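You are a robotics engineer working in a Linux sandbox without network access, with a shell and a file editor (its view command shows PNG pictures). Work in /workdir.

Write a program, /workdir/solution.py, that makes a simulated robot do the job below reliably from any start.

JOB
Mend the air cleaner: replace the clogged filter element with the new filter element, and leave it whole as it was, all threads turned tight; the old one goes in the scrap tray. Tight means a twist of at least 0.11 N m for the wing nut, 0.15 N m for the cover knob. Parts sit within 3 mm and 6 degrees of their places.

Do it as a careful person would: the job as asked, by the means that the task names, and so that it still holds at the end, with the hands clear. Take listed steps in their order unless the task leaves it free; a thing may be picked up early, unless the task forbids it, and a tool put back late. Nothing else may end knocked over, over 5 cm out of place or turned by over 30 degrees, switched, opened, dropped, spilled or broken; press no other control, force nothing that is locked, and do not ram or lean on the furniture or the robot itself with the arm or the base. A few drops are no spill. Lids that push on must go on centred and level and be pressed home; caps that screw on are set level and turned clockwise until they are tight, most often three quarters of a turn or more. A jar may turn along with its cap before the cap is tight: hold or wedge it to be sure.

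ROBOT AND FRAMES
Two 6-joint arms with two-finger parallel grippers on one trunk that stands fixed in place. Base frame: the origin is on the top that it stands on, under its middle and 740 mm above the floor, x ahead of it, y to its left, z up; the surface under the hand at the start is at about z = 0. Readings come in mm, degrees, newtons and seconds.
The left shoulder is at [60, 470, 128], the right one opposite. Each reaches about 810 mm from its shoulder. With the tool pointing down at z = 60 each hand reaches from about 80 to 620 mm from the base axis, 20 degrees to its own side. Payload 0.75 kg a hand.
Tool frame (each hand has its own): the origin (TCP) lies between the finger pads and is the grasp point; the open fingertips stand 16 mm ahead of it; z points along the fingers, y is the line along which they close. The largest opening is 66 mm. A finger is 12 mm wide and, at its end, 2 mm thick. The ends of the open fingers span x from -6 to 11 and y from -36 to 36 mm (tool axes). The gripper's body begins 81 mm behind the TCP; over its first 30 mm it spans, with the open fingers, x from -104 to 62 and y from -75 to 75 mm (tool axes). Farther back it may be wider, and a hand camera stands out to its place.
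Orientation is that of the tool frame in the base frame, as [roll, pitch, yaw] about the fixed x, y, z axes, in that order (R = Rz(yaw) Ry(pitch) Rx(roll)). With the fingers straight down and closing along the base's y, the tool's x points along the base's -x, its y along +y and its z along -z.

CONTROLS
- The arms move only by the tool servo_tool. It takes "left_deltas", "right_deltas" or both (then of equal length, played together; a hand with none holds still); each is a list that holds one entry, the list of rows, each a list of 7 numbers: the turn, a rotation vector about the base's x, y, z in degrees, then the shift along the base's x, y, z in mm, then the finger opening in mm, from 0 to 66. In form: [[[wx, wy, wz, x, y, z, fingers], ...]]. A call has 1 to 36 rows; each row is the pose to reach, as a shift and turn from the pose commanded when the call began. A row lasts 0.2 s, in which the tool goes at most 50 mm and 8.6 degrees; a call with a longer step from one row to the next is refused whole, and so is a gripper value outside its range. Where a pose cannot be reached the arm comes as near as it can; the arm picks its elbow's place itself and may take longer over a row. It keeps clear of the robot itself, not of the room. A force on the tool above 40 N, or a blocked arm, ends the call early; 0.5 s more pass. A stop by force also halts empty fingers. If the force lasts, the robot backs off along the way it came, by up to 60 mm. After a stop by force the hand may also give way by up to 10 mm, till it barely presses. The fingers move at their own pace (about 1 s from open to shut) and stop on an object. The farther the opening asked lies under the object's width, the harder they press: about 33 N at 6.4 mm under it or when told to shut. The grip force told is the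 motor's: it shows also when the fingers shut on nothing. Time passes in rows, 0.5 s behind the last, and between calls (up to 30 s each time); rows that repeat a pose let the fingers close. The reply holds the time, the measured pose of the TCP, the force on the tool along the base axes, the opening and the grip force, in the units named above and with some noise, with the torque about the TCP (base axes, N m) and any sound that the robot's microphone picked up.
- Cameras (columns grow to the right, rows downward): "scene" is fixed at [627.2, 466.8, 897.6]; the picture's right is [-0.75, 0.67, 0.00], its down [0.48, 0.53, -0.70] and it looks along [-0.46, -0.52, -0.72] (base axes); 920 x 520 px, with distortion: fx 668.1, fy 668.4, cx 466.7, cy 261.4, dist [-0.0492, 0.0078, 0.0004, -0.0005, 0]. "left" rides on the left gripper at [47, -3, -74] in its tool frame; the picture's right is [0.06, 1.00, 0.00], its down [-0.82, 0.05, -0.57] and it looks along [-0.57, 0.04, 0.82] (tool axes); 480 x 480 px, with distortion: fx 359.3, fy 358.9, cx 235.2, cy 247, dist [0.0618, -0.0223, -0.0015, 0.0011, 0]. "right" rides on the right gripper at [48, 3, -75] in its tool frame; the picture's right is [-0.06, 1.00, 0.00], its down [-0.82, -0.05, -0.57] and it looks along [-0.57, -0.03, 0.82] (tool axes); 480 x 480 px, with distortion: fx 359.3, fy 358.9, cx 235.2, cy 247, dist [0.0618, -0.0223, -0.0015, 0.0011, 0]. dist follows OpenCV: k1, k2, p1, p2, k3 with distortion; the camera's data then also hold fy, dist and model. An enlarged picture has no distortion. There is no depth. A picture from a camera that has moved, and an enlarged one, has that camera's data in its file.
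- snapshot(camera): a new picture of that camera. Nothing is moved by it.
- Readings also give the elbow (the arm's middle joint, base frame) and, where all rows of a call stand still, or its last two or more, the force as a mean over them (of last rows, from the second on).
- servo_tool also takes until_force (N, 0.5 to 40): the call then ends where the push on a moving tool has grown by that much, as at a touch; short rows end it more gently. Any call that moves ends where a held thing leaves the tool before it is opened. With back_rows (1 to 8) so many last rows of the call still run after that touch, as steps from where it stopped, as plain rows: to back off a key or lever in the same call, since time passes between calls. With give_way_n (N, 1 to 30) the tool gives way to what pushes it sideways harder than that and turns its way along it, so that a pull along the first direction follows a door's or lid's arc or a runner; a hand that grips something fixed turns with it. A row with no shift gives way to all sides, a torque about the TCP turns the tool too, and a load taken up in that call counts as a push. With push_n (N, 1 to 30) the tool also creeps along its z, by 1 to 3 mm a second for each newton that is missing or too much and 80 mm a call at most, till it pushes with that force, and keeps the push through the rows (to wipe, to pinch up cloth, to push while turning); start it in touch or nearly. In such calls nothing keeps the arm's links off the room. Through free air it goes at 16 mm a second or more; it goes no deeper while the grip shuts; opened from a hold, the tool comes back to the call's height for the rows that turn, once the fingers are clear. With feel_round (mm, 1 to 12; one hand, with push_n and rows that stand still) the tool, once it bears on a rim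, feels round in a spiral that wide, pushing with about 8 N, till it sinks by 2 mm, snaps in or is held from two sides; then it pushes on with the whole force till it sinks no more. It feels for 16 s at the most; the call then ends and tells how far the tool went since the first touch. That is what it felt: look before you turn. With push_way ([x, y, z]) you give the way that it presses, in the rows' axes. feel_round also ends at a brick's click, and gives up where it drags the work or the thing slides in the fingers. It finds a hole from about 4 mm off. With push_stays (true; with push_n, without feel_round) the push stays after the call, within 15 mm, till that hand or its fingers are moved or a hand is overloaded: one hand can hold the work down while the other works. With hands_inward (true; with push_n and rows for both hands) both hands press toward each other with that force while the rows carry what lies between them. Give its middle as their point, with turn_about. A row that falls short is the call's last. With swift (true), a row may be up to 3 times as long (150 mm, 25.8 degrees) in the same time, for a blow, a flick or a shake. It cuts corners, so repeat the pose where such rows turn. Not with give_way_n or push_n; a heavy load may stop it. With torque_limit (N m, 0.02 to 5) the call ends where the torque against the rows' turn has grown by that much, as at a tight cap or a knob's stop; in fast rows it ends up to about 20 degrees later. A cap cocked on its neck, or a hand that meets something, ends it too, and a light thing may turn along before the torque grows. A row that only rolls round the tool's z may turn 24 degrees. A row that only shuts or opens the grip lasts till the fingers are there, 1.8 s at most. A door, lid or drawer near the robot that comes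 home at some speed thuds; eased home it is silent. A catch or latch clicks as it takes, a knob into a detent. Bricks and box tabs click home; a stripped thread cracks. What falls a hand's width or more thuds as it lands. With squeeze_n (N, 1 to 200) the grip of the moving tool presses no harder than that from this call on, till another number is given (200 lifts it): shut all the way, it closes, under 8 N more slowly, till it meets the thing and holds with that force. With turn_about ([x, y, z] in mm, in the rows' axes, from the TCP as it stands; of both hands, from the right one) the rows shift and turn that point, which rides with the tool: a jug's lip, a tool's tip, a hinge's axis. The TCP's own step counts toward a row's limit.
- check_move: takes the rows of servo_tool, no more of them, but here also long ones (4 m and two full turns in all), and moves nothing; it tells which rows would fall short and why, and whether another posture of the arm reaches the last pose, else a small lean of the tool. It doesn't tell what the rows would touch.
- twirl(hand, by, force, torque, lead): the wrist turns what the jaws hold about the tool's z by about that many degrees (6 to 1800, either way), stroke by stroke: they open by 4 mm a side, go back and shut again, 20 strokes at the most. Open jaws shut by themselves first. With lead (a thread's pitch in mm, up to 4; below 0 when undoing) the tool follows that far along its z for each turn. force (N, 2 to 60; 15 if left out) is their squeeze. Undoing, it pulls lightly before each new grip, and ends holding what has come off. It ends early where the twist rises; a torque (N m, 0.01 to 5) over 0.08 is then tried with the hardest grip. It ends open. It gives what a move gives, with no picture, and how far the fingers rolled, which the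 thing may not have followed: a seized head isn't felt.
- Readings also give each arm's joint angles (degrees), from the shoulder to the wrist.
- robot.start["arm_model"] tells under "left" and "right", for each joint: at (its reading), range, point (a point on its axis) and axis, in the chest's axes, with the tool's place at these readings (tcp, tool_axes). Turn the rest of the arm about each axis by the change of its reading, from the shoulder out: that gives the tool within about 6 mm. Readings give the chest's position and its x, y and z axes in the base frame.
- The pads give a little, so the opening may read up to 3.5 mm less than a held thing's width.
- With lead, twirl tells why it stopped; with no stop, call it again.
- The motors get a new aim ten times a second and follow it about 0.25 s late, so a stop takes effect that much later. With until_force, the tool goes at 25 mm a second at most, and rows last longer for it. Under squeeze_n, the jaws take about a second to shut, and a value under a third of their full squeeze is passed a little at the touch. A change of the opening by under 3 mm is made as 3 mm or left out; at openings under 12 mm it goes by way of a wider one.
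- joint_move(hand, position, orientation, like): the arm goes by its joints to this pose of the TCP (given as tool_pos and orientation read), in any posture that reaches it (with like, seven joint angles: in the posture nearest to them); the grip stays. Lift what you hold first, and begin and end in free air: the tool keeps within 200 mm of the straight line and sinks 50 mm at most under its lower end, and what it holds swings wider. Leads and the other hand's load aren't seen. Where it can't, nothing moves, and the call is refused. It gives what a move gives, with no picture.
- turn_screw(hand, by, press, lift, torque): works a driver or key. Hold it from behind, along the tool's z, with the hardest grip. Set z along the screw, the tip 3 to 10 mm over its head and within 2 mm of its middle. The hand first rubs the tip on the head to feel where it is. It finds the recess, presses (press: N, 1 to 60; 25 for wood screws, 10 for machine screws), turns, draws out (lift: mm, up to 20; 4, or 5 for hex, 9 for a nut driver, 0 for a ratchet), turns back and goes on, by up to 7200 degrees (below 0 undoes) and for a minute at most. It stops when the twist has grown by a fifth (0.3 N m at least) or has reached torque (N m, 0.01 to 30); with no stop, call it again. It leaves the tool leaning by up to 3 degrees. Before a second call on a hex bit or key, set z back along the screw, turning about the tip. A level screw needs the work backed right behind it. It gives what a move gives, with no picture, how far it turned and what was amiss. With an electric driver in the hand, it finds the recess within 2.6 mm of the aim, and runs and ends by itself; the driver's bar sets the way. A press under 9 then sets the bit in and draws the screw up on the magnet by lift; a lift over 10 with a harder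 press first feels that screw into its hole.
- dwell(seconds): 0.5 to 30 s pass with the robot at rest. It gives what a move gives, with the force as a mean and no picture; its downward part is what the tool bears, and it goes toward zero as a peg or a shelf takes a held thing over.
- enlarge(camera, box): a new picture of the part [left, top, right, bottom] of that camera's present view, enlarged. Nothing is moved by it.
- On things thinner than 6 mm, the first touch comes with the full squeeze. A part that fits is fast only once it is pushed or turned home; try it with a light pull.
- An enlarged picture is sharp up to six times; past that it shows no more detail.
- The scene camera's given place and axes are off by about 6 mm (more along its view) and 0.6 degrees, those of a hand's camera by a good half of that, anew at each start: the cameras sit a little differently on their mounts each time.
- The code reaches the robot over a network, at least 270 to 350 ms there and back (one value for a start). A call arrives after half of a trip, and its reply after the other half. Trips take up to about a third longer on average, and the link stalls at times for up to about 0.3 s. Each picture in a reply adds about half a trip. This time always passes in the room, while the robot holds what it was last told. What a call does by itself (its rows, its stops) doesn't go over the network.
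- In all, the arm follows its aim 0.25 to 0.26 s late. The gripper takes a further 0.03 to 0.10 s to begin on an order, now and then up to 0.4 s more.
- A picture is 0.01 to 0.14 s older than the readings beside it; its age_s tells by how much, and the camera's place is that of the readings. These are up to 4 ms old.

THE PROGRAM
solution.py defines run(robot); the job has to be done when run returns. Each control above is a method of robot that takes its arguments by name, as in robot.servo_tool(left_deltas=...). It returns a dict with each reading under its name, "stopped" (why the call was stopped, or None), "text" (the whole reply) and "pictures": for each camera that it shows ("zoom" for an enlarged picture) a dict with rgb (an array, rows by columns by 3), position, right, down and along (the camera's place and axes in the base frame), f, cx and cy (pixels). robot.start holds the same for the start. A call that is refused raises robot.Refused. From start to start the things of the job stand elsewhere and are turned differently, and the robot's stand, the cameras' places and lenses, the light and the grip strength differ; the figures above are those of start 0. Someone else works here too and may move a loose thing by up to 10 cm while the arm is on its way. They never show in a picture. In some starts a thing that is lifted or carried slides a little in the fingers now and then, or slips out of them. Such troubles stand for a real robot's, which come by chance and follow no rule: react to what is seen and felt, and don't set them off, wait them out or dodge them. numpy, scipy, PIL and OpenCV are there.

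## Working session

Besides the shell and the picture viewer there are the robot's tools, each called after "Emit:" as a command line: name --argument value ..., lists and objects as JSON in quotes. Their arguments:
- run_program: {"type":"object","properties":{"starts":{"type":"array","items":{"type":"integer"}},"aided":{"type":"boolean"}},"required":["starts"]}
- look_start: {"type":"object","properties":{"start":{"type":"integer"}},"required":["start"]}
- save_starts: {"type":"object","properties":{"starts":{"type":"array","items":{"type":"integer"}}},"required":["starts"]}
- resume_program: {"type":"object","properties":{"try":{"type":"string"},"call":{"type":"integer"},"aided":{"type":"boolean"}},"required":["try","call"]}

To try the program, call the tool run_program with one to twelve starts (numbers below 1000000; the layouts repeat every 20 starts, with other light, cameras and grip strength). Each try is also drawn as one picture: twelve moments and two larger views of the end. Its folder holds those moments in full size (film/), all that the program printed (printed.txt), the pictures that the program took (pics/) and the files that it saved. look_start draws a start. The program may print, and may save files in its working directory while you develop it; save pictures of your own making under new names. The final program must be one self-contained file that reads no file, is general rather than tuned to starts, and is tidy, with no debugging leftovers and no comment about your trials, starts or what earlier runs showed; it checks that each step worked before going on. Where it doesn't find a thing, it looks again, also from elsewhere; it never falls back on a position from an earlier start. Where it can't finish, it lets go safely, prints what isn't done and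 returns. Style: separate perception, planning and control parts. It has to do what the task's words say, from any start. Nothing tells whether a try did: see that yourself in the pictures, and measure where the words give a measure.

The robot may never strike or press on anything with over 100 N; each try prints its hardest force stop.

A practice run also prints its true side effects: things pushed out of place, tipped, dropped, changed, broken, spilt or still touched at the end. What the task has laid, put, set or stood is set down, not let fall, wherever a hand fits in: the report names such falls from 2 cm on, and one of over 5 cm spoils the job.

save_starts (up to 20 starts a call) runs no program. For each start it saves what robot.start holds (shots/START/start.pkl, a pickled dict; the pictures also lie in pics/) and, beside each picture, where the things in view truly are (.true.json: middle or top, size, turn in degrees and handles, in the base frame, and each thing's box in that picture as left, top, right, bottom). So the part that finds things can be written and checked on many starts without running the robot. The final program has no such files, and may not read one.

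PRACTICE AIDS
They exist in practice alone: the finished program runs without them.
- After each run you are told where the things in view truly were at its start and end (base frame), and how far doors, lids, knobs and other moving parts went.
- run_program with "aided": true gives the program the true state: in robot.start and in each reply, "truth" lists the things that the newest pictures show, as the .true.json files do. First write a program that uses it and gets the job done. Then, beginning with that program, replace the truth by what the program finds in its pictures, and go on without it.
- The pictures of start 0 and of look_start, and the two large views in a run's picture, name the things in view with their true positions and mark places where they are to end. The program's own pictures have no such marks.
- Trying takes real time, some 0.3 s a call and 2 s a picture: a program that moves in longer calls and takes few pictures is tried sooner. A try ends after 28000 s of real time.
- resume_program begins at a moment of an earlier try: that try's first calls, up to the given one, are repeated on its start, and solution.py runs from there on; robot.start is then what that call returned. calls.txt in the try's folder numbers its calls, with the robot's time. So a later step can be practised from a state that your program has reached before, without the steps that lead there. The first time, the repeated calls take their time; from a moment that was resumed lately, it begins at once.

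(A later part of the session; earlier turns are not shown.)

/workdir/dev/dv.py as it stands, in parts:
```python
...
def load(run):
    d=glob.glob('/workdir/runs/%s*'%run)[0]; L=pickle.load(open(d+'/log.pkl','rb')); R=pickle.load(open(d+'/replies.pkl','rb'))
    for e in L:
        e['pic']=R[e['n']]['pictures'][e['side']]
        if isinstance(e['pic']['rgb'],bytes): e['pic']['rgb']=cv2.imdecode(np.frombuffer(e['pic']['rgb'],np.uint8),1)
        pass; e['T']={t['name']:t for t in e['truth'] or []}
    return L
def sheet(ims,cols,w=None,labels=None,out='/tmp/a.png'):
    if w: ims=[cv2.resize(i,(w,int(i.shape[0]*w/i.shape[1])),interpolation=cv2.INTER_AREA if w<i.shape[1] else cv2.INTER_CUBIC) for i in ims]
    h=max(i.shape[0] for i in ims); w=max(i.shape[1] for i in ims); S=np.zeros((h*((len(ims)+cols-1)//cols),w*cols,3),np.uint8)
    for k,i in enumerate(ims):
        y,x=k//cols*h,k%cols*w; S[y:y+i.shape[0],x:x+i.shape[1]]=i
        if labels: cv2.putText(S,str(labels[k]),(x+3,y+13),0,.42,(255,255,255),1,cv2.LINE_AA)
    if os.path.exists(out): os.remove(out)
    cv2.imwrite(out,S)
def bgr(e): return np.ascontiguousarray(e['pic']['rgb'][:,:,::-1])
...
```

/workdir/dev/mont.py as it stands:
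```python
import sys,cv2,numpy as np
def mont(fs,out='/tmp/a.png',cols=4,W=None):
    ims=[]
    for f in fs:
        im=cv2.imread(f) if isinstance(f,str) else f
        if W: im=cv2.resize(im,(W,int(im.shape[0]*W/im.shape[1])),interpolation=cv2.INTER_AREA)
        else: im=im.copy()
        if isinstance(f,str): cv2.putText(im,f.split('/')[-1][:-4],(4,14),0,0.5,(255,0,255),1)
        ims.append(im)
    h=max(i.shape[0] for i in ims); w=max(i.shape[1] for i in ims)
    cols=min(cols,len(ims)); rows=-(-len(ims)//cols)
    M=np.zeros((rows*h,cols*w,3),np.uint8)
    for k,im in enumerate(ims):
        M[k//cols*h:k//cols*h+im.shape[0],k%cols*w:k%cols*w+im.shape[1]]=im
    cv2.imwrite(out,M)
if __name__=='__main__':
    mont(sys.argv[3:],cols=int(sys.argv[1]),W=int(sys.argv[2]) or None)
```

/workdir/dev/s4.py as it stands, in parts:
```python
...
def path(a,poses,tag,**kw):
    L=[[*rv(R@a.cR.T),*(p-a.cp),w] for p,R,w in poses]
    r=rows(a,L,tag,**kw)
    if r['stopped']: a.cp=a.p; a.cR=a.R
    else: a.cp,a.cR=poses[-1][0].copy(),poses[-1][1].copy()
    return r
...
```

```bash
cd /workdir; grep -n "SEE.*element.*tilt [0-9.]*/\([1-9][0-9]\+\)" runs/0[2-5]*/dev.txt | sed -E 's/:.*SEE ([a-z]+) filter.*\/([0-9]+)$/ \1 \2/' | sort | uniq -c | awk '{k=$2" "$3; a[k]=a[k]" "$4"("$1")"} END{for(k in a) print k,a[k]}' | sort | cut -c1-150; echo; grep -c . /dev/null; grep -n "TROUBLE.*element left the fingers" runs/0[2-5]*/dev.txt | sed -E 's/runs\///; s/\/dev.txt:[0-9]+:!!! TROUBLE//' | cut -c1-110
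```

```text
runs/030_start0/dev.txt new  10(1) 12(3) 13(3) 14(1)
runs/033_start2/dev.txt new  10(2) 11(4) 12(1) 13(1) 14(2) 17(2)
runs/033_start8/dev.txt new  14(6) 20(1) 21(1)
runs/034_start2/dev.txt new  15(1) 17(1)
runs/036_start10/dev.txt new  10(1)
runs/036_start19/dev.txt new  14(2)
runs/039_start206/dev.txt clogged  90(47)
runs/042_start11/dev.txt clogged  89(2) 90(13)
runs/042_start18/dev.txt clogged  15(10) 16(10) 17(16)
runs/042_start4/dev.txt clogged  90(83)
runs/042_start6/dev.txt clogged  25(10) 26(12) 27(4)
runs/043_start0/dev.txt clogged  48(16)
runs/043_start15/dev.txt clogged  53(31) 54(46)
runs/043_start18/dev.txt clogged  14(10) 15(9) 20(10)
runs/043_start6/dev.txt clogged  48(2) 49(12)
runs/044_start0/dev.txt clogged  54(22)
runs/044_start15/dev.txt clogged  52(19)
runs/044_start6/dev.txt clogged  25(7) 26(13)
runs/044_start9/dev.txt clogged  179(2) 180(12)
runs/045_start15/dev.txt clogged  42(18)
runs/051_start442/dev.txt new  53(44)
runs/051_start445/dev.txt new  14(1)
runs/055_start614/dev.txt clogged  11(30)
runs/059_start414/dev.txt new  50(12) 53(21) 66(31)
runs/059_start708/dev.txt new  11(1)

0
030_start0 play<play<glide<lift_off the clogged filter element left the fingers
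030_start0 play<play<glide<lift_off the new filter element left the fingers
030_start0 play<play<glide<lift_off the new filter element left the fingers
033_start8 play<play<rise<pick the new filter element left the fingers
033_start8 play<play<glide<lift_off the new filter element left the fingers
039_start114 play<play<rise<pick the clogged filter element left the fingers
039_start206 play<play<travel<fly the clogged filter element left the fingers
040_start17 play<play<glide<lift_off the clogged filter element left the fingers
040_start2 play<play<travel<fly the clogged filter element left the fingers
042_start11 play<play<travel<fly the clogged filter element left the fingers
042_start18 play<play<travel<fly the clogged filter element left the fingers
042_start4 play<play<travel<fly the clogged filter element left the fingers
042_start6 play<play<travel<fly the clogged filter element left the fingers
043_start0 play<play<travel<fly the clogged filter element left the fingers
043_start15 play<play<travel<fly the clogged filter element left the fingers
043_start18 play<play<glide<lift_off the clogged filter element left the fingers
043_start18 play<play<travel<fly the clogged filter element left the fingers
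043_start6 play<play<travel<fly the clogged filter element left the fingers
044_start0 play<play<travel<fly the clogged filter element left the fingers
044_start15 play<play<travel<fly the clogged filter element left the fingers
044_start6 play<play<travel<fly the clogged filter element left the fingers
044_start9 play<play<travel<fly the clogged filter element left the fingers
045_start15 play<play<travel<fly the clogged filter element left the fingers
047_start303 play2<go_straight<rise<pick the new filter element left the fingers
047_start305 play2<go_straight<rise<pick the new filter element left the fingers
047_start312 play2<go_straight<rise<pick the new filter element left the fingers
048_start404 play<play<glide<lift_off the clogged filter element left the fingers
049_start420 play<play<play2<glide the clogged filter element left the fingers
051_start421 play<play<play2<travel the clogged filter element left the fingers
051_start442 play<play<play2<travel the new filter element left the fingers
052_start407 play<play<glide<lift_off the clogged filter element left the fingers
052_start417 play<play<travel<fly the new filter element left the fingers
054_start543 play<play<travel<fly the clogged filter element left the fingers
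055_start600 play2<glide<lift_off<remove the clogged filter element left the fingers
055_start603 play2<glide<lift_off<remove the clogged filter element left the fingers
055_start606 play2<glide<lift_off<remove the clogged filter element left the fingers
055_start611 play2<glide<lift_off<remove the clogged filter element left the fingers
055_start611 play<play<play2<go_straight the new filter element left the fingers
055_start613 play2<glide<lift_off<remove the clogged filter element left the fingers
055_start614 play2<glide<lift_off<remove the clogged filter element left the fingers
055_start617 play2<glide<lift_off<remove the clogged filter element left the fingers
055_start619 play2<glide<lift_off<remove the clogged filter element left the fingers
056_start631 play<play<glide<lift_off the clogged filter element left the fingers
058_start1105 play<play<glide<lift_off the clogged filter element left the fingers
059_start414 play<play<travel<fly the new filter element left the fingers
```

```bash
cd /workdir; python - <<'E'
import sys,re,glob
sys.path.insert(0,'/workdir/dev')
from dv import *
ims=[];lab=[]
for run,lo in (('044_start9',170),('042_start4',85),('039_start206',85)):
    try: L=load(run)
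    except Exception as e: print(run,e); continue
    k=0
    for e in L:
        t=e['T'].get('clogged filter element')
        if t and t.get('tilt',0)>lo:
            b=t.get('box') or t.get('boxes')
            if k==0: print(t)
            if isinstance(b,dict): b=b.get(e['side'])
            if b is None: continue
            if b[2]-b[0]>70 and k<6:
                c=((b[0]+b[2])/2,(b[1]+b[3])/2); r=int(max(b[2]-b[0],b[3]-b[1])*.6)
                ims.append(cv2.resize(cv2.getRectSubPix(bgr(e),(2*r,2*r),c),(240,240))); lab.append('%s %d'%(run,e['n'])); k+=1
sheet(ims,6,None,lab)
E
```

```text
{'name': 'clogged filter element', 'centre': [300.0, -33.0, 23.0], 'size': [83.0, 45.0, 46.0], 'yaw': -140.0, 'tilt': 180, 'foot_top_z': [0.0, 46.0]}
{'name': 'clogged filter element', 'centre': [300.0, -33.0, 23.0], 'size': [83.0, 45.0, 46.0], 'yaw': -140.0, 'tilt': 180, 'foot_top_z': [0.0, 46.0]}
{'name': 'clogged filter element', 'centre': [300.0, -33.0, 23.0], 'size': [83.0, 45.0, 46.0], 'yaw': -140.0, 'tilt': 180, 'foot_top_z': [0.0, 46.0]}
{'name': 'clogged filter element', 'centre': [300.0, -33.0, 23.0], 'size': [83.0, 45.0, 46.0], 'yaw': -140.0, 'tilt': 180, 'foot_top_z': [0.0, 46.0]}
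{'name': 'clogged filter element', 'centre': [300.0, -33.0, 23.0], 'size': [83.0, 45.0, 46.0], 'yaw': -140.0, 'tilt': 180, 'foot_top_z': [0.0, 46.0]}
{'name': 'clogged filter element', 'centre': [300.0, -33.0, 23.0], 'size': [83.0, 45.0, 46.0], 'yaw': -140.0, 'tilt': 180, 'foot_top_z': [0.0, 46.0]}
{'name': 'clogged filter element', 'centre': [300.0, -33.0, 23.0], 'size': [83.0, 45.0, 46.0], 'yaw': -140.0, 'tilt': 180, 'foot_top_z': [0.0, 46.0]}
{'name': 'clogged filter element', 'centre': [300.0, -33.0, 23.0], 'size': [83.0, 45.0, 46.0], 'yaw': -140.0, 'tilt': 180, 'foot_top_z': [0.0, 46.0]}
{'name': 'clogged filter element', 'centre': [300.0, -33.0, 23.0], 'size': [83.0, 45.0, 46.0], 'yaw': -140.0, 'tilt': 180, 'foot_top_z': [0.0, 46.0]}
{'name': 'clogged filter element', 'centre': [300.0, -33.0, 23.0], 'size': [83.0, 45.0, 46.0], 'yaw': -140.0, 'tilt': 180, 'foot_top_z': [0.0, 46.0]}
{'name': 'clogged filter element', 'centre': [300.0, -33.0, 23.0], 'size': [83.0, 45.0, 46.0], 'yaw': -140.0, 'tilt': 180, 'foot_top_z': [0.0, 46.0]}
{'name': 'clogged filter element', 'centre': [300.0, -33.0, 23.0], 'size': [83.0, 45.0, 46.0], 'yaw': -140.0, 'tilt': 180, 'foot_top_z': [0.0, 46.0]}
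{'name': 'clogged filter element', 'centre': [300.0, -33.0, 23.0], 'size': [83.0, 45.0, 46.0], 'yaw': -140.0, 'tilt': 180, 'foot_top_z': [0.0, 46.0]}
{'name': 'clogged filter element', 'centre': [300.0, -33.0, 23.0], 'size': [83.0, 45.0, 46.0], 'yaw': -140.0, 'tilt': 180, 'foot_top_z': [0.0, 46.0]}
{'name': 'clogged filter element', 'centre': [300.0, -33.0, 23.0], 'size': [83.0, 45.0, 46.0], 'yaw': -140.0, 'tilt': 180, 'foot_top_z': [0.0, 46.0]}
{'name': 'clogged filter element', 'centre': [300.0, -33.0, 23.0], 'size': [83.0, 45.0, 46.0], 'yaw': -140.0, 'tilt': 180, 'foot_top_z': [0.0, 46.0]}
{'name': 'clogged filter element', 'centre': [300.0, -33.0, 23.0], 'size': [83.0, 45.0, 46.0], 'yaw': -140.0, 'tilt': 180, 'foot_top_z': [0.0, 46.0]}
{'name': 'clogged filter element', 'centre': [300.0, -33.0, 23.0], 'size': [83.0, 45.0, 46.0], 'yaw': -140.0, 'tilt': 180, 'foot_top_z': [0.0, 46.0]}
{'name': 'clogged filter element', 'centre': [300.0, -33.0, 23.0], 'size': [83.0, 45.0, 46.0], 'yaw': -140.0, 'tilt': 180, 'foot_top_z': [0.0, 46.0]}
{'name': 'clogged filter element', 'centre': [300.0, -33.0, 23.0], 'size': [83.0, 45.0, 46.0], 'yaw': -140.0, 'tilt': 180, 'foot_top_z': [0.0, 46.0]}
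{'name': 'clogged filter element', 'centre': [300.0, -250.0, 46.0], 'size': [83.0, 45.0, 46.0], 'yaw': 90.0, 'tilt': 179, 'foot_top_z': [23.0, 70.0]}
{'name': 'clogged filter element', 'centre': [69.0, 77.0, 23.0], 'size': [83.0, 45.0, 46.0], 'yaw': -44.0, 'tilt': 90, 'foot_top_z': [0.0, 45.0]}
{'name': 'clogged filter element', 'centre': [69.0, 77.0, 23.0], 'size': [83.0, 45.0, 46.0], 'yaw': -44.0, 'tilt': 90, 'foot_top_z': [0.0, 45.0]}
{'name': 'clogged filter element', 'centre': [69.0, 77.0, 23.0], 'size': [83.0, 45.0, 46.0], 'yaw': -44.0, 'tilt': 90, 'foot_top_z': [0.0, 45.0]}
{'name': 'clogged filter element', 'centre': [69.0, 77.0, 23.0], 'size': [83.0, 45.0, 46.0], 'yaw': -44.0, 'tilt': 90, 'foot_top_z': [0.0, 45.0]}
{'name': 'clogged filter element', 'centre': [69.0, 77.0, 23.0], 'size': [83.0, 45.0, 46.0], 'yaw': -44.0, 'tilt': 90, 'foot_top_z': [0.0, 45.0]}
{'name': 'clogged filter element', 'centre': [69.0, 77.0, 23.0], 'size': [83.0, 45.0, 46.0], 'yaw': -44.0, 'tilt': 90, 'foot_top_z': [0.0, 45.0]}
{'name': 'clogged filter element', 'centre': [69.0, 77.0, 23.0], 'size': [83.0, 45.0, 46.0], 'yaw': -44.0, 'tilt': 90, 'foot_top_z': [0.0, 45.0]}
{'name': 'clogged filter element', 'centre': [69.0, 77.0, 23.0], 'size': [83.0, 45.0, 46.0], 'yaw': -44.0, 'tilt': 90, 'foot_top_z': [0.0, 45.0]}
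{'name': 'clogged filter element', 'centre': [69.0, 77.0, 23.0], 'size': [83.0, 45.0, 46.0], 'yaw': -44.0, 'tilt': 90, 'foot_top_z': [0.0, 45.0]}
{'name': 'clogged filter element', 'centre': [69.0, 77.0, 23.0], 'size': [83.0, 45.0, 46.0], 'yaw': -44.0, 'tilt': 90, 'foot_top_z': [0.0, 45.0]}
{'name': 'clogged filter element', 'centre': [69.0, 77.0, 23.0], 'size': [83.0, 45.0, 46.0], 'yaw': -44.0, 'tilt': 90, 'foot_top_z': [0.0, 45.0]}
{'name': 'clogged filter element', 'centre': [69.0, 77.0, 23.0], 'size': [83.0, 45.0, 46.0], 'yaw': -44.0, 'tilt': 90, 'foot_top_z': [0.0, 45.0]}
{'name': 'clogged filter element', 'centre': [69.0, 77.0, 23.0], 'size': [83.0, 45.0, 46.0], 'yaw': -44.0, 'tilt': 90, 'foot_top_z': [0.0, 45.0]}
{'name': 'clogged filter element', 'centre': [69.0, 77.0, 23.0], 'size': [83.0, 45.0, 46.0], 'yaw': -44.0, 'tilt': 90, 'foot_top_z': [0.0, 45.0]}
{'name': 'clogged filter element', 'centre': [69.0, 77.0, 23.0], 'size': [83.0, 45.0, 46.0], 'yaw': -44.0, 'tilt': 90, 'foot_top_z': [0.0, 45.0]}
{'name': 'clogged filter element', 'centre': [69.0, 77.0, 23.0], 'size': [83.0, 45.0, 46.0], 'yaw': -44.0, 'tilt': 90, 'foot_top_z': [0.0, 45.0]}
{'name': 'clogged filter element', 'centre': [69.0, 77.0, 23.0], 'size': [83.0, 45.0, 46.0], 'yaw': -44.0, 'tilt': 90, 'foot_top_z': [0.0, 45.0]}
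{'name': 'clogged filter element', 'centre': [69.0, 77.0, 23.0], 'size': [83.0, 45.0, 46.0], 'yaw': -44.0, 'tilt': 90, 'foot_top_z': [0.0, 45.0]}
{'name': 'clogged filter element', 'centre': [69.0, 77.0, 23.0], 'size': [83.0, 45.0, 46.0], 'yaw': -44.0, 'tilt': 90, 'foot_top_z': [0.0, 45.0]}
{'name': 'clogged filter element', 'centre': [69.0, 77.0, 23.0], 'size': [83.0, 45.0, 46.0], 'yaw': -44.0, 'tilt': 90, 'foot_top_z': [0.0, 45.0]}
{'name': 'clogged filter element', 'centre': [69.0, 77.0, 23.0], 'size': [83.0, 45.0, 46.0], 'yaw': -44.0, 'tilt': 90, 'foot_top_z': [0.0, 45.0]}
{'name': 'clogged filter element', 'centre': [69.0, 77.0, 23.0], 'size': [83.0, 45.0, 46.0], 'yaw': -44.0, 'tilt': 90, 'foot_top_z': [0.0, 45.0]}
{'name': 'clogged filter element', 'centre': [69.0, 77.0, 23.0], 'size': [83.0, 45.0, 46.0], 'yaw': -44.0, 'tilt': 90, 'foot_top_z': [0.0, 45.0]}
{'name': 'clogged filter element', 'centre': [69.0, 77.0, 23.0], 'size': [83.0, 45.0, 46.0], 'yaw': -44.0, 'tilt': 90, 'foot_top_z': [0.0, 45.0]}
{'name': 'clogged filter element', 'centre': [69.0, 77.0, 23.0], 'size': [83.0, 45.0, 46.0], 'yaw': -44.0, 'tilt': 90, 'foot_top_z': [0.0, 45.0]}
{'name': 'clogged filter element', 'centre': [69.0, 77.0, 23.0], 'size': [83.0, 45.0, 46.0], 'yaw': -44.0, 'tilt': 90, 'foot_top_z': [0.0, 45.0]}
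{'name': 'clogged filter element', 'centre': [69.0, 77.0, 23.0], 'size': [83.0, 45.0, 46.0], 'yaw': -44.0, 'tilt': 90, 'foot_top_z': [0.0, 45.0]}
{'name': 'clogged filter element', 'centre': [69.0, 77.0, 23.0], 'size': [83.0, 45.0, 46.0], 'yaw': -44.0, 'tilt': 90, 'foot_top_z': [0.0, 45.0]}
{'name': 'clogged filter element', 'centre': [69.0, 77.0, 23.0], 'size': [83.0, 45.0, 46.0], 'yaw': -44.0, 'tilt': 90, 'foot_top_z': [0.0, 45.0]}
{'name': 'clogged filter element', 'centre': [69.0, 77.0, 23.0], 'size': [83.0, 45.0, 46.0], 'yaw': -44.0, 'tilt': 90, 'foot_top_z': [0.0, 45.0]}
{'name': 'clogged filter element', 'centre': [69.0, 77.0, 23.0], 'size': [83.0, 45.0, 46.0], 'yaw': -44.0, 'tilt': 90, 'foot_top_z': [0.0, 45.0]}
{'name': 'clogged filter element', 'centre': [69.0, 77.0, 23.0], 'size': [83.0, 45.0, 46.0], 'yaw': -44.0, 'tilt': 90, 'foot_top_z': [0.0, 45.0]}
{'name': 'clogged filter element', 'centre': [69.0, 77.0, 23.0], 'size': [83.0, 45.0, 46.0], 'yaw': -44.0, 'tilt': 90, 'foot_top_z': [0.0, 45.0]}
{'name': 'clogged filter element', 'centre': [69.0, 77.0, 23.0], 'size': [83.0, 45.0, 46.0], 'yaw': -44.0, 'tilt': 90, 'foot_top_z': [0.0, 45.0]}
{'name': 'clogged filter element', 'centre': [69.0, 77.0, 23.0], 'size': [83.0, 45.0, 46.0], 'yaw': -44.0, 'tilt': 90, 'foot_top_z': [0.0, 45.0]}
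{'name': 'clogged filter element', 'centre': [69.0, 77.0, 23.0], 'size': [83.0, 45.0, 46.0], 'yaw': -44.0, 'tilt': 90, 'foot_top_z': [0.0, 45.0]}
{'name': 'clogged filter element', 'centre': [69.0, 77.0, 23.0], 'size': [83.0, 45.0, 46.0], 'yaw': -44.0, 'tilt': 90, 'foot_top_z': [0.0, 45.0]}
{'name': 'clogged filter element', 'centre': [69.0, 77.0, 23.0], 'size': [83.0, 45.0, 46.0], 'yaw': -44.0, 'tilt': 90, 'foot_top_z': [0.0, 45.0]}
{'name': 'clogged filter element', 'centre': [69.0, 77.0, 23.0], 'size': [83.0, 45.0, 46.0], 'yaw': -44.0, 'tilt': 90, 'foot_top_z': [0.0, 45.0]}
{'name': 'clogged filter element', 'centre': [69.0, 77.0, 23.0], 'size': [83.0, 45.0, 46.0], 'yaw': -44.0, 'tilt': 90, 'foot_top_z': [0.0, 45.0]}
{'name': 'clogged filter element', 'centre': [69.0, 77.0, 23.0], 'size': [83.0, 45.0, 46.0], 'yaw': -44.0, 'tilt': 90, 'foot_top_z': [0.0, 45.0]}
{'name': 'clogged filter element', 'centre': [69.0, 77.0, 23.0], 'size': [83.0, 45.0, 46.0], 'yaw': -44.0, 'tilt': 90, 'foot_top_z': [0.0, 45.0]}
{'name': 'clogged filter element', 'centre': [302.0, -1.0, 43.0], 'size': [83.0, 45.0, 46.0], 'yaw': -90.0, 'tilt': 90, 'foot_top_z': [20.0, 65.0]}
{'name': 'clogged filter element', 'centre': [303.0, -2.0, 23.0], 'size': [83.0, 45.0, 46.0], 'yaw': -90.0, 'tilt': 90, 'foot_top_z': [0.0, 45.0]}
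{'name': 'clogged filter element', 'centre': [303.0, -2.0, 23.0], 'size': [83.0, 45.0, 46.0], 'yaw': -90.0, 'tilt': 90, 'foot_top_z': [0.0, 45.0]}
{'name': 'clogged filter element', 'centre': [303.0, -2.0, 23.0], 'size': [83.0, 45.0, 46.0], 'yaw': -90.0, 'tilt': 90, 'foot_top_z': [0.0, 45.0]}
{'name': 'clogged filter element', 'centre': [303.0, -2.0, 23.0], 'size': [83.0, 45.0, 46.0], 'yaw': -90.0, 'tilt': 90, 'foot_top_z': [0.0, 45.0]}
{'name': 'clogged filter element', 'centre': [303.0, -2.0, 23.0], 'size': [83.0, 45.0, 46.0], 'yaw': -90.0, 'tilt': 90, 'foot_top_z': [0.0, 45.0]}
{'name': 'clogged filter element', 'centre': [299.0, -249.0, 48.0], 'size': [83.0, 45.0, 46.0], 'yaw': -90.0, 'tilt': 90, 'foot_top_z': [25.0, 71.0]}
{'name': 'clogged filter element', 'centre': [299.0, -249.0, 27.0], 'size': [83.0, 45.0, 46.0], 'yaw': -90.0, 'tilt': 90, 'foot_top_z': [4.0, 49.0]}
{'name': 'clogged filter element', 'centre': [299.0, -249.0, 27.0], 'size': [83.0, 45.0, 46.0], 'yaw': -90.0, 'tilt': 90, 'foot_top_z': [4.0, 49.0]}
{'name': 'clogged filter element', 'centre': [339.0, 18.0, 23.0], 'size': [83.0, 45.0, 46.0], 'yaw': -101.0, 'tilt': 90, 'foot_top_z': [0.0, 45.0]}
{'name': 'clogged filter element', 'centre': [339.0, 18.0, 23.0], 'size': [83.0, 45.0, 46.0], 'yaw': -101.0, 'tilt': 90, 'foot_top_z': [0.0, 45.0]}
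{'name': 'clogged filter element', 'centre': [339.0, 18.0, 23.0], 'size': [83.0, 45.0, 46.0], 'yaw': -101.0, 'tilt': 90, 'foot_top_z': [0.0, 45.0]}
{'name': 'clogged filter element', 'centre': [339.0, 18.0, 23.0], 'size': [83.0, 45.0, 46.0], 'yaw': -101.0, 'tilt': 90, 'foot_top_z': [0.0, 45.0]}
{'name': 'clogged filter element', 'centre': [339.0, 18.0, 23.0], 'size': [83.0, 45.0, 46.0], 'yaw': -101.0, 'tilt': 90, 'foot_top_z': [0.0, 45.0]}
{'name': 'clogged filter element', 'centre': [339.0, 18.0, 23.0], 'size': [83.0, 45.0, 46.0], 'yaw': -101.0, 'tilt': 90, 'foot_top_z': [0.0, 45.0]}
{'name': 'clogged filter element', 'centre': [339.0, 18.0, 23.0], 'size': [83.0, 45.0, 46.0], 'yaw': -101.0, 'tilt': 90, 'foot_top_z': [0.0, 45.0]}
{'name': 'clogged filter element', 'centre': [339.0, 18.0, 23.0], 'size': [83.0, 45.0, 46.0], 'yaw': -101.0, 'tilt': 90, 'foot_top_z': [0.0, 45.0]}
{'name': 'clogged filter element', 'centre': [339.0, 18.0, 23.0], 'size': [83.0, 45.0, 46.0], 'yaw': -101.0, 'tilt': 90, 'foot_top_z': [0.0, 45.0]}
{'name': 'clogged filter element', 'centre': [339.0, 18.0, 23.0], 'size': [83.0, 45.0, 46.0], 'yaw': -101.0, 'tilt': 90, 'foot_top_z': [0.0, 45.0]}
{'name': 'clogged filter element', 'centre': [339.0, 18.0, 23.0], 'size': [83.0, 45.0, 46.0], 'yaw': -101.0, 'tilt': 90, 'foot_top_z': [0.0, 45.0]}
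{'name': 'clogged filter element', 'centre': [339.0, 18.0, 23.0], 'size': [83.0, 45.0, 46.0], 'yaw': -101.0, 'tilt': 90, 'foot_top_z': [0.0, 45.0]}
{'name': 'clogged filter element', 'centre': [339.0, 18.0, 23.0], 'size': [83.0, 45.0, 46.0], 'yaw': -101.0, 'tilt': 90, 'foot_top_z': [0.0, 45.0]}
{'name': 'clogged filter element', 'centre': [339.0, 18.0, 23.0], 'size': [83.0, 45.0, 46.0], 'yaw': -101.0, 'tilt': 90, 'foot_top_z': [0.0, 45.0]}
{'name': 'clogged filter element', 'centre': [339.0, 18.0, 23.0], 'size': [83.0, 45.0, 46.0], 'yaw': -101.0, 'tilt': 90, 'foot_top_z': [0.0, 45.0]}
{'name': 'clogged filter element', 'centre': [339.0, 18.0, 23.0], 'size': [83.0, 45.0, 46.0], 'yaw': -101.0, 'tilt': 90, 'foot_top_z': [0.0, 45.0]}
{'name': 'clogged filter element', 'centre': [339.0, 18.0, 23.0], 'size': [83.0, 45.0, 46.0], 'yaw': -101.0, 'tilt': 90, 'foot_top_z': [0.0, 45.0]}
{'name': 'clogged filter element', 'centre': [339.0, 18.0, 23.0], 'size': [83.0, 45.0, 46.0], 'yaw': -101.0, 'tilt': 90, 'foot_top_z': [0.0, 45.0]}
{'name': 'clogged filter element', 'centre': [339.0, 18.0, 23.0], 'size': [83.0, 45.0, 46.0], 'yaw': -101.0, 'tilt': 90, 'foot_top_z': [0.0, 45.0]}
{'name': 'clogged filter element', 'centre': [339.0, 18.0, 23.0], 'size': [83.0, 45.0, 46.0], 'yaw': -101.0, 'tilt': 90, 'foot_top_z': [0.0, 45.0]}
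{'name': 'clogged filter element', 'centre': [339.0, 18.0, 23.0], 'size': [83.0, 45.0, 46.0], 'yaw': -101.0, 'tilt': 90, 'foot_top_z': [0.0, 45.0]}
{'name': 'clogged filter element', 'centre': [339.0, 18.0, 23.0], 'size': [83.0, 45.0, 46.0], 'yaw': -101.0, 'tilt': 90, 'foot_top_z': [0.0, 45.0]}
{'name': 'clogged filter element', 'centre': [339.0, 18.0, 23.0], 'size': [83.0, 45.0, 46.0], 'yaw': -101.0, 'tilt': 90, 'foot_top_z': [0.0, 45.0]}
{'name': 'clogged filter element', 'centre': [339.0, 18.0, 23.0], 'size': [83.0, 45.0, 46.0], 'yaw': -101.0, 'tilt': 90, 'foot_top_z': [0.0, 45.0]}
{'name': 'clogged filter element', 'centre': [339.0, 18.0, 23.0], 'size': [83.0, 45.0, 46.0], 'yaw': -101.0, 'tilt': 90, 'foot_top_z': [0.0, 45.0]}
{'name': 'clogged filter element', 'centre': [339.0, 18.0, 23.0], 'size': [83.0, 45.0, 46.0], 'yaw': -101.0, 'tilt': 90, 'foot_top_z': [0.0, 45.0]}
{'name': 'clogged filter element', 'centre': [339.0, 18.0, 23.0], 'size': [83.0, 45.0, 46.0], 'yaw': -101.0, 'tilt': 90, 'foot_top_z': [0.0, 45.0]}
{'name': 'clogged filter element', 'centre': [339.0, 18.0, 23.0], 'size': [83.0, 45.0, 46.0], 'yaw': -101.0, 'tilt': 90, 'foot_top_z': [0.0, 45.0]}
{'name': 'clogged filter element', 'centre': [339.0, 18.0, 23.0], 'size': [83.0, 45.0, 46.0], 'yaw': -101.0, 'tilt': 90, 'foot_top_z': [0.0, 45.0]}
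< truncated lines 102-164 >
{'name': 'clogged filter element', 'centre': [339.0, 18.0, 23.0], 'size': [83.0, 45.0, 46.0], 'yaw': -101.0, 'tilt': 90, 'foot_top_z': [0.0, 45.0]}
{'name': 'clogged filter element', 'centre': [339.0, 18.0, 23.0], 'size': [83.0, 45.0, 46.0], 'yaw': -101.0, 'tilt': 90, 'foot_top_z': [0.0, 45.0]}
{'name': 'clogged filter element', 'centre': [339.0, 18.0, 23.0], 'size': [83.0, 45.0, 46.0], 'yaw': -101.0, 'tilt': 90, 'foot_top_z': [0.0, 45.0]}
{'name': 'clogged filter element', 'centre': [339.0, 18.0, 23.0], 'size': [83.0, 45.0, 46.0], 'yaw': -101.0, 'tilt': 90, 'foot_top_z': [0.0, 45.0]}
{'name': 'clogged filter element', 'centre': [339.0, 18.0, 23.0], 'size': [83.0, 45.0, 46.0], 'yaw': -101.0, 'tilt': 90, 'foot_top_z': [0.0, 45.0]}
{'name': 'clogged filter element', 'centre': [339.0, 18.0, 23.0], 'size': [83.0, 45.0, 46.0], 'yaw': -101.0, 'tilt': 90, 'foot_top_z': [0.0, 45.0]}
{'name': 'clogged filter element', 'centre': [339.0, 18.0, 23.0], 'size': [83.0, 45.0, 46.0], 'yaw': -101.0, 'tilt': 90, 'foot_top_z': [0.0, 45.0]}
{'name': 'clogged filter element', 'centre': [339.0, 18.0, 23.0], 'size': [83.0, 45.0, 46.0], 'yaw': -101.0, 'tilt': 90, 'foot_top_z': [0.0, 45.0]}
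{'name': 'clogged filter element', 'centre': [339.0, 18.0, 23.0], 'size': [83.0, 45.0, 46.0], 'yaw': -101.0, 'tilt': 90, 'foot_top_z': [0.0, 45.0]}
{'name': 'clogged filter element', 'centre': [339.0, 18.0, 23.0], 'size': [83.0, 45.0, 46.0], 'yaw': -101.0, 'tilt': 90, 'foot_top_z': [0.0, 45.0]}
{'name': 'clogged filter element', 'centre': [339.0, 18.0, 23.0], 'size': [83.0, 45.0, 46.0], 'yaw': -101.0, 'tilt': 90, 'foot_top_z': [0.0, 45.0]}
{'name': 'clogged filter element', 'centre': [339.0, 18.0, 23.0], 'size': [83.0, 45.0, 46.0], 'yaw': -101.0, 'tilt': 90, 'foot_top_z': [0.0, 45.0]}
{'name': 'clogged filter element', 'centre': [339.0, 18.0, 23.0], 'size': [83.0, 45.0, 46.0], 'yaw': -101.0, 'tilt': 90, 'foot_top_z': [0.0, 45.0]}
{'name': 'clogged filter element', 'centre': [339.0, 18.0, 23.0], 'size': [83.0, 45.0, 46.0], 'yaw': -101.0, 'tilt': 90, 'foot_top_z': [0.0, 45.0]}
{'name': 'clogged filter element', 'centre': [339.0, 18.0, 23.0], 'size': [83.0, 45.0, 46.0], 'yaw': -101.0, 'tilt': 90, 'foot_top_z': [0.0, 45.0]}
{'name': 'clogged filter element', 'centre': [339.0, 18.0, 23.0], 'size': [83.0, 45.0, 46.0], 'yaw': -101.0, 'tilt': 90, 'foot_top_z': [0.0, 45.0]}
{'name': 'clogged filter element', 'centre': [339.0, 18.0, 23.0], 'size': [83.0, 45.0, 46.0], 'yaw': -101.0, 'tilt': 90, 'foot_top_z': [0.0, 45.0]}
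{'name': 'clogged filter element', 'centre': [339.0, 18.0, 23.0], 'size': [83.0, 45.0, 46.0], 'yaw': -101.0, 'tilt': 90, 'foot_top_z': [0.0, 45.0]}
{'name': 'clogged filter element', 'centre': [339.0, 18.0, 23.0], 'size': [83.0, 45.0, 46.0], 'yaw': -101.0, 'tilt': 90, 'foot_top_z': [0.0, 45.0]}
{'name': 'clogged filter element', 'centre': [339.0, 18.0, 23.0], 'size': [83.0, 45.0, 46.0], 'yaw': -101.0, 'tilt': 90, 'foot_top_z': [0.0, 45.0]}
{'name': 'clogged filter element', 'centre': [339.0, 18.0, 23.0], 'size': [83.0, 45.0, 46.0], 'yaw': -101.0, 'tilt': 90, 'foot_top_z': [0.0, 45.0]}
{'name': 'clogged filter element', 'centre': [339.0, 18.0, 23.0], 'size': [83.0, 45.0, 46.0], 'yaw': -101.0, 'tilt': 90, 'foot_top_z': [0.0, 45.0]}
{'name': 'clogged filter element', 'centre': [339.0, 18.0, 23.0], 'size': [83.0, 45.0, 46.0], 'yaw': -101.0, 'tilt': 90, 'foot_top_z': [0.0, 45.0]}
{'name': 'clogged filter element', 'centre': [339.0, 18.0, 23.0], 'size': [83.0, 45.0, 46.0], 'yaw': -101.0, 'tilt': 90, 'foot_top_z': [0.0, 45.0]}
{'name': 'clogged filter element', 'centre': [339.0, 18.0, 23.0], 'size': [83.0, 45.0, 46.0], 'yaw': -101.0, 'tilt': 90, 'foot_top_z': [0.0, 45.0]}
{'name': 'clogged filter element', 'centre': [339.0, 18.0, 23.0], 'size': [83.0, 45.0, 46.0], 'yaw': -101.0, 'tilt': 90, 'foot_top_z': [0.0, 45.0]}
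{'name': 'clogged filter element', 'centre': [339.0, 18.0, 23.0], 'size': [83.0, 45.0, 46.0], 'yaw': -101.0, 'tilt': 90, 'foot_top_z': [0.0, 45.0]}
{'name': 'clogged filter element', 'centre': [339.0, 18.0, 23.0], 'size': [83.0, 45.0, 46.0], 'yaw': -101.0, 'tilt': 90, 'foot_top_z': [0.0, 45.0]}
{'name': 'clogged filter element', 'centre': [339.0, 18.0, 23.0], 'size': [83.0, 45.0, 46.0], 'yaw': -101.0, 'tilt': 90, 'foot_top_z': [0.0, 45.0]}
{'name': 'clogged filter element', 'centre': [339.0, 18.0, 23.0], 'size': [83.0, 45.0, 46.0], 'yaw': -101.0, 'tilt': 90, 'foot_top_z': [0.0, 45.0]}
{'name': 'clogged filter element', 'centre': [339.0, 18.0, 23.0], 'size': [83.0, 45.0, 46.0], 'yaw': -101.0, 'tilt': 90, 'foot_top_z': [0.0, 45.0]}
{'name': 'clogged filter element', 'centre': [339.0, 18.0, 23.0], 'size': [83.0, 45.0, 46.0], 'yaw': -101.0, 'tilt': 90, 'foot_top_z': [0.0, 45.0]}
{'name': 'clogged filter element', 'centre': [339.0, 18.0, 23.0], 'size': [83.0, 45.0, 46.0], 'yaw': -101.0, 'tilt': 90, 'foot_top_z': [0.0, 45.0]}
{'name': 'clogged filter element', 'centre': [339.0, 18.0, 23.0], 'size': [83.0, 45.0, 46.0], 'yaw': -101.0, 'tilt': 90, 'foot_top_z': [0.0, 45.0]}
{'name': 'clogged filter element', 'centre': [339.0, 18.0, 23.0], 'size': [83.0, 45.0, 46.0], 'yaw': -101.0, 'tilt': 90, 'foot_top_z': [0.0, 45.0]}
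{'name': 'clogged filter element', 'centre': [339.0, 18.0, 23.0], 'size': [83.0, 45.0, 46.0], 'yaw': -101.0, 'tilt': 90, 'foot_top_z': [0.0, 45.0]}
{'name': 'clogged filter element', 'centre': [339.0, 18.0, 23.0], 'size': [83.0, 45.0, 46.0], 'yaw': -101.0, 'tilt': 90, 'foot_top_z': [0.0, 45.0]}
{'name': 'clogged filter element', 'centre': [339.0, 18.0, 23.0], 'size': [83.0, 45.0, 46.0], 'yaw': -101.0, 'tilt': 90, 'foot_top_z': [0.0, 45.0]}
{'name': 'clogged filter element', 'centre': [339.0, 18.0, 23.0], 'size': [83.0, 45.0, 46.0], 'yaw': -101.0, 'tilt': 90, 'foot_top_z': [0.0, 45.0]}
{'name': 'clogged filter element', 'centre': [339.0, 18.0, 23.0], 'size': [83.0, 45.0, 46.0], 'yaw': -101.0, 'tilt': 90, 'foot_top_z': [0.0, 45.0]}
{'name': 'clogged filter element', 'centre': [339.0, 18.0, 23.0], 'size': [83.0, 45.0, 46.0], 'yaw': -101.0, 'tilt': 90, 'foot_top_z': [0.0, 45.0]}
{'name': 'clogged filter element', 'centre': [339.0, 18.0, 23.0], 'size': [83.0, 45.0, 46.0], 'yaw': -101.0, 'tilt': 90, 'foot_top_z': [0.0, 45.0]}
{'name': 'clogged filter element', 'centre': [339.0, 18.0, 23.0], 'size': [83.0, 45.0, 46.0], 'yaw': -101.0, 'tilt': 90, 'foot_top_z': [0.0, 45.0]}
{'name': 'clogged filter element', 'centre': [339.0, 18.0, 23.0], 'size': [83.0, 45.0, 46.0], 'yaw': -101.0, 'tilt': 90, 'foot_top_z': [0.0, 45.0]}
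{'name': 'clogged filter element', 'centre': [339.0, 18.0, 23.0], 'size': [83.0, 45.0, 46.0], 'yaw': -101.0, 'tilt': 90, 'foot_top_z': [0.0, 45.0]}
{'name': 'clogged filter element', 'centre': [339.0, 18.0, 23.0], 'size': [83.0, 45.0, 46.0], 'yaw': -101.0, 'tilt': 90, 'foot_top_z': [0.0, 45.0]}
{'name': 'clogged filter element', 'centre': [339.0, 18.0, 23.0], 'size': [83.0, 45.0, 46.0], 'yaw': -101.0, 'tilt': 90, 'foot_top_z': [0.0, 45.0]}
{'name': 'clogged filter element', 'centre': [339.0, 18.0, 23.0], 'size': [83.0, 45.0, 46.0], 'yaw': -101.0, 'tilt': 90, 'foot_top_z': [0.0, 45.0]}
{'name': 'clogged filter element', 'centre': [339.0, 18.0, 23.0], 'size': [83.0, 45.0, 46.0], 'yaw': -101.0, 'tilt': 90, 'foot_top_z': [0.0, 45.0]}
{'name': 'clogged filter element', 'centre': [339.0, 18.0, 23.0], 'size': [83.0, 45.0, 46.0], 'yaw': -101.0, 'tilt': 90, 'foot_top_z': [0.0, 45.0]}
{'name': 'clogged filter element', 'centre': [339.0, 18.0, 23.0], 'size': [83.0, 45.0, 46.0], 'yaw': -101.0, 'tilt': 90, 'foot_top_z': [0.0, 45.0]}
{'name': 'clogged filter element', 'centre': [339.0, 18.0, 23.0], 'size': [83.0, 45.0, 46.0], 'yaw': -101.0, 'tilt': 90, 'foot_top_z': [0.0, 45.0]}
{'name': 'clogged filter element', 'centre': [339.0, 18.0, 23.0], 'size': [83.0, 45.0, 46.0], 'yaw': -101.0, 'tilt': 90, 'foot_top_z': [0.0, 45.0]}
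{'name': 'clogged filter element', 'centre': [339.0, 18.0, 23.0], 'size': [83.0, 45.0, 46.0], 'yaw': -101.0, 'tilt': 90, 'foot_top_z': [0.0, 45.0]}
{'name': 'clogged filter element', 'centre': [339.0, 18.0, 23.0], 'size': [83.0, 45.0, 46.0], 'yaw': -101.0, 'tilt': 90, 'foot_top_z': [0.0, 45.0]}
{'name': 'clogged filter element', 'centre': [339.0, 18.0, 23.0], 'size': [83.0, 45.0, 46.0], 'yaw': -101.0, 'tilt': 90, 'foot_top_z': [0.0, 45.0]}
{'name': 'clogged filter element', 'centre': [339.0, 18.0, 23.0], 'size': [83.0, 45.0, 46.0], 'yaw': -101.0, 'tilt': 90, 'foot_top_z': [0.0, 45.0]}
{'name': 'clogged filter element', 'centre': [339.0, 18.0, 23.0], 'size': [83.0, 45.0, 46.0], 'yaw': -101.0, 'tilt': 90, 'foot_top_z': [0.0, 45.0]}
{'name': 'clogged filter element', 'centre': [339.0, 18.0, 23.0], 'size': [83.0, 45.0, 46.0], 'yaw': -101.0, 'tilt': 90, 'foot_top_z': [0.0, 45.0]}
{'name': 'clogged filter element', 'centre': [339.0, 18.0, 23.0], 'size': [83.0, 45.0, 46.0], 'yaw': -101.0, 'tilt': 90, 'foot_top_z': [0.0, 45.0]}
{'name': 'clogged filter element', 'centre': [339.0, 18.0, 23.0], 'size': [83.0, 45.0, 46.0], 'yaw': -101.0, 'tilt': 90, 'foot_top_z': [0.0, 45.0]}
{'name': 'clogged filter element', 'centre': [339.0, 18.0, 23.0], 'size': [83.0, 45.0, 46.0], 'yaw': -101.0, 'tilt': 90, 'foot_top_z': [0.0, 45.0]}
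{'name': 'clogged filter element', 'centre': [339.0, 18.0, 23.0], 'size': [83.0, 45.0, 46.0], 'yaw': -101.0, 'tilt': 90, 'foot_top_z': [0.0, 45.0]}
{'name': 'clogged filter element', 'centre': [339.0, 18.0, 23.0], 'size': [83.0, 45.0, 46.0], 'yaw': -101.0, 'tilt': 90, 'foot_top_z': [0.0, 45.0]}
{'name': 'clogged filter element', 'centre': [339.0, 18.0, 23.0], 'size': [83.0, 45.0, 46.0], 'yaw': -101.0, 'tilt': 90, 'foot_top_z': [0.0, 45.0]}
{'name': 'clogged filter element', 'centre': [339.0, 18.0, 23.0], 'size': [83.0, 45.0, 46.0], 'yaw': -101.0, 'tilt': 90, 'foot_top_z': [0.0, 45.0]}
{'name': 'clogged filter element', 'centre': [339.0, 18.0, 23.0], 'size': [83.0, 45.0, 46.0], 'yaw': -101.0, 'tilt': 90, 'foot_top_z': [0.0, 45.0]}
{'name': 'clogged filter element', 'centre': [339.0, 18.0, 23.0], 'size': [83.0, 45.0, 46.0], 'yaw': -101.0, 'tilt': 90, 'foot_top_z': [0.0, 45.0]}
{'name': 'clogged filter element', 'centre': [339.0, 18.0, 23.0], 'size': [83.0, 45.0, 46.0], 'yaw': -101.0, 'tilt': 90, 'foot_top_z': [0.0, 45.0]}
{'name': 'clogged filter element', 'centre': [339.0, 18.0, 23.0], 'size': [83.0, 45.0, 46.0], 'yaw': -101.0, 'tilt': 90, 'foot_top_z': [0.0, 45.0]}
{'name': 'clogged filter element', 'centre': [339.0, 18.0, 23.0], 'size': [83.0, 45.0, 46.0], 'yaw': -101.0, 'tilt': 90, 'foot_top_z': [0.0, 45.0]}
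{'name': 'clogged filter element', 'centre': [339.0, 18.0, 23.0], 'size': [83.0, 45.0, 46.0], 'yaw': -101.0, 'tilt': 90, 'foot_top_z': [0.0, 45.0]}
{'name': 'clogged filter element', 'centre': [339.0, 18.0, 23.0], 'size': [83.0, 45.0, 46.0], 'yaw': -101.0, 'tilt': 90, 'foot_top_z': [0.0, 45.0]}
{'name': 'clogged filter element', 'centre': [339.0, 18.0, 23.0], 'size': [83.0, 45.0, 46.0], 'yaw': -101.0, 'tilt': 90, 'foot_top_z': [0.0, 45.0]}
{'name': 'clogged filter element', 'centre': [339.0, 18.0, 23.0], 'size': [83.0, 45.0, 46.0], 'yaw': -101.0, 'tilt': 90, 'foot_top_z': [0.0, 45.0]}
{'name': 'clogged filter element', 'centre': [339.0, 18.0, 23.0], 'size': [83.0, 45.0, 46.0], 'yaw': -101.0, 'tilt': 90, 'foot_top_z': [0.0, 45.0]}
{'name': 'clogged filter element', 'centre': [339.0, 18.0, 23.0], 'size': [83.0, 45.0, 46.0], 'yaw': -101.0, 'tilt': 90, 'foot_top_z': [0.0, 45.0]}
{'name': 'clogged filter element', 'centre': [339.0, 18.0, 23.0], 'size': [83.0, 45.0, 46.0], 'yaw': -101.0, 'tilt': 90, 'foot_top_z': [0.0, 45.0]}
{'name': 'clogged filter element', 'centre': [339.0, 18.0, 23.0], 'size': [83.0, 45.0, 46.0], 'yaw': -101.0, 'tilt': 90, 'foot_top_z': [0.0, 45.0]}
{'name': 'clogged filter element', 'centre': [339.0, 18.0, 23.0], 'size': [83.0, 45.0, 46.0], 'yaw': -101.0, 'tilt': 90, 'foot_top_z': [0.0, 45.0]}
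{'name': 'clogged filter element', 'centre': [339.0, 18.0, 23.0], 'size': [83.0, 45.0, 46.0], 'yaw': -101.0, 'tilt': 90, 'foot_top_z': [0.0, 45.0]}
{'name': 'clogged filter element', 'centre': [339.0, 18.0, 23.0], 'size': [83.0, 45.0, 46.0], 'yaw': -101.0, 'tilt': 90, 'foot_top_z': [0.0, 45.0]}
{'name': 'clogged filter element', 'centre': [339.0, 18.0, 23.0], 'size': [83.0, 45.0, 46.0], 'yaw': -101.0, 'tilt': 90, 'foot_top_z': [0.0, 45.0]}
{'name': 'clogged filter element', 'centre': [339.0, 18.0, 23.0], 'size': [83.0, 45.0, 46.0], 'yaw': -101.0, 'tilt': 90, 'foot_top_z': [0.0, 45.0]}
{'name': 'clogged filter element', 'centre': [339.0, 18.0, 23.0], 'size': [83.0, 45.0, 46.0], 'yaw': -101.0, 'tilt': 90, 'foot_top_z': [0.0, 45.0]}
{'name': 'clogged filter element', 'centre': [339.0, 18.0, 23.0], 'size': [83.0, 45.0, 46.0], 'yaw': -101.0, 'tilt': 90, 'foot_top_z': [0.0, 45.0]}
{'name': 'clogged filter element', 'centre': [339.0, 18.0, 23.0], 'size': [83.0, 45.0, 46.0], 'yaw': -101.0, 'tilt': 90, 'foot_top_z': [0.0, 45.0]}
{'name': 'clogged filter element', 'centre': [339.0, 18.0, 23.0], 'size': [83.0, 45.0, 46.0], 'yaw': -101.0, 'tilt': 90, 'foot_top_z': [0.0, 45.0]}
{'name': 'clogged filter element', 'centre': [339.0, 18.0, 23.0], 'size': [83.0, 45.0, 46.0], 'yaw': -101.0, 'tilt': 90, 'foot_top_z': [0.0, 45.0]}
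{'name': 'clogged filter element', 'centre': [339.0, 18.0, 23.0], 'size': [83.0, 45.0, 46.0], 'yaw': -101.0, 'tilt': 90, 'foot_top_z': [0.0, 45.0]}
{'name': 'clogged filter element', 'centre': [339.0, 18.0, 23.0], 'size': [83.0, 45.0, 46.0], 'yaw': -101.0, 'tilt': 90, 'foot_top_z': [0.0, 45.0]}
{'name': 'clogged filter element', 'centre': [339.0, 18.0, 23.0], 'size': [83.0, 45.0, 46.0], 'yaw': -101.0, 'tilt': 90, 'foot_top_z': [0.0, 45.0]}
{'name': 'clogged filter element', 'centre': [339.0, 18.0, 23.0], 'size': [83.0, 45.0, 46.0], 'yaw': -101.0, 'tilt': 90, 'foot_top_z': [0.0, 45.0]}
{'name': 'clogged filter element', 'centre': [339.0, 18.0, 23.0], 'size': [83.0, 45.0, 46.0], 'yaw': -101.0, 'tilt': 90, 'foot_top_z': [0.0, 45.0]}
{'name': 'clogged filter element', 'centre': [339.0, 18.0, 23.0], 'size': [83.0, 45.0, 46.0], 'yaw': -101.0, 'tilt': 90, 'foot_top_z': [0.0, 45.0]}
{'name': 'clogged filter element', 'centre': [339.0, 18.0, 23.0], 'size': [83.0, 45.0, 46.0], 'yaw': -101.0, 'tilt': 90, 'foot_top_z': [0.0, 45.0]}
{'name': 'clogged filter element', 'centre': [339.0, 18.0, 23.0], 'size': [83.0, 45.0, 46.0], 'yaw': -101.0, 'tilt': 90, 'foot_top_z': [0.0, 45.0]}
{'name': 'clogged filter element', 'centre': [339.0, 18.0, 23.0], 'size': [83.0, 45.0, 46.0], 'yaw': -101.0, 'tilt': 90, 'foot_top_z': [0.0, 45.0]}
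{'name': 'clogged filter element', 'centre': [339.0, 18.0, 23.0], 'size': [83.0, 45.0, 46.0], 'yaw': -101.0, 'tilt': 90, 'foot_top_z': [0.0, 45.0]}
{'name': 'clogged filter element', 'centre': [339.0, 18.0, 23.0], 'size': [83.0, 45.0, 46.0], 'yaw': -101.0, 'tilt': 90, 'foot_top_z': [0.0, 45.0]}Traceback (most recent call last):
  File "<stdin>", line 19, in <module>
  File "/workdir/dev/dv.py", line 56, in sheet
    h=max(i.shape[0] for i in ims); w=max(i.shape[1] for i in ims); S=np.zeros((h*((len(ims)+cols-1)//cols),w*cols,3),np.uint8)
ValueError: max() iterable argument is empty
```

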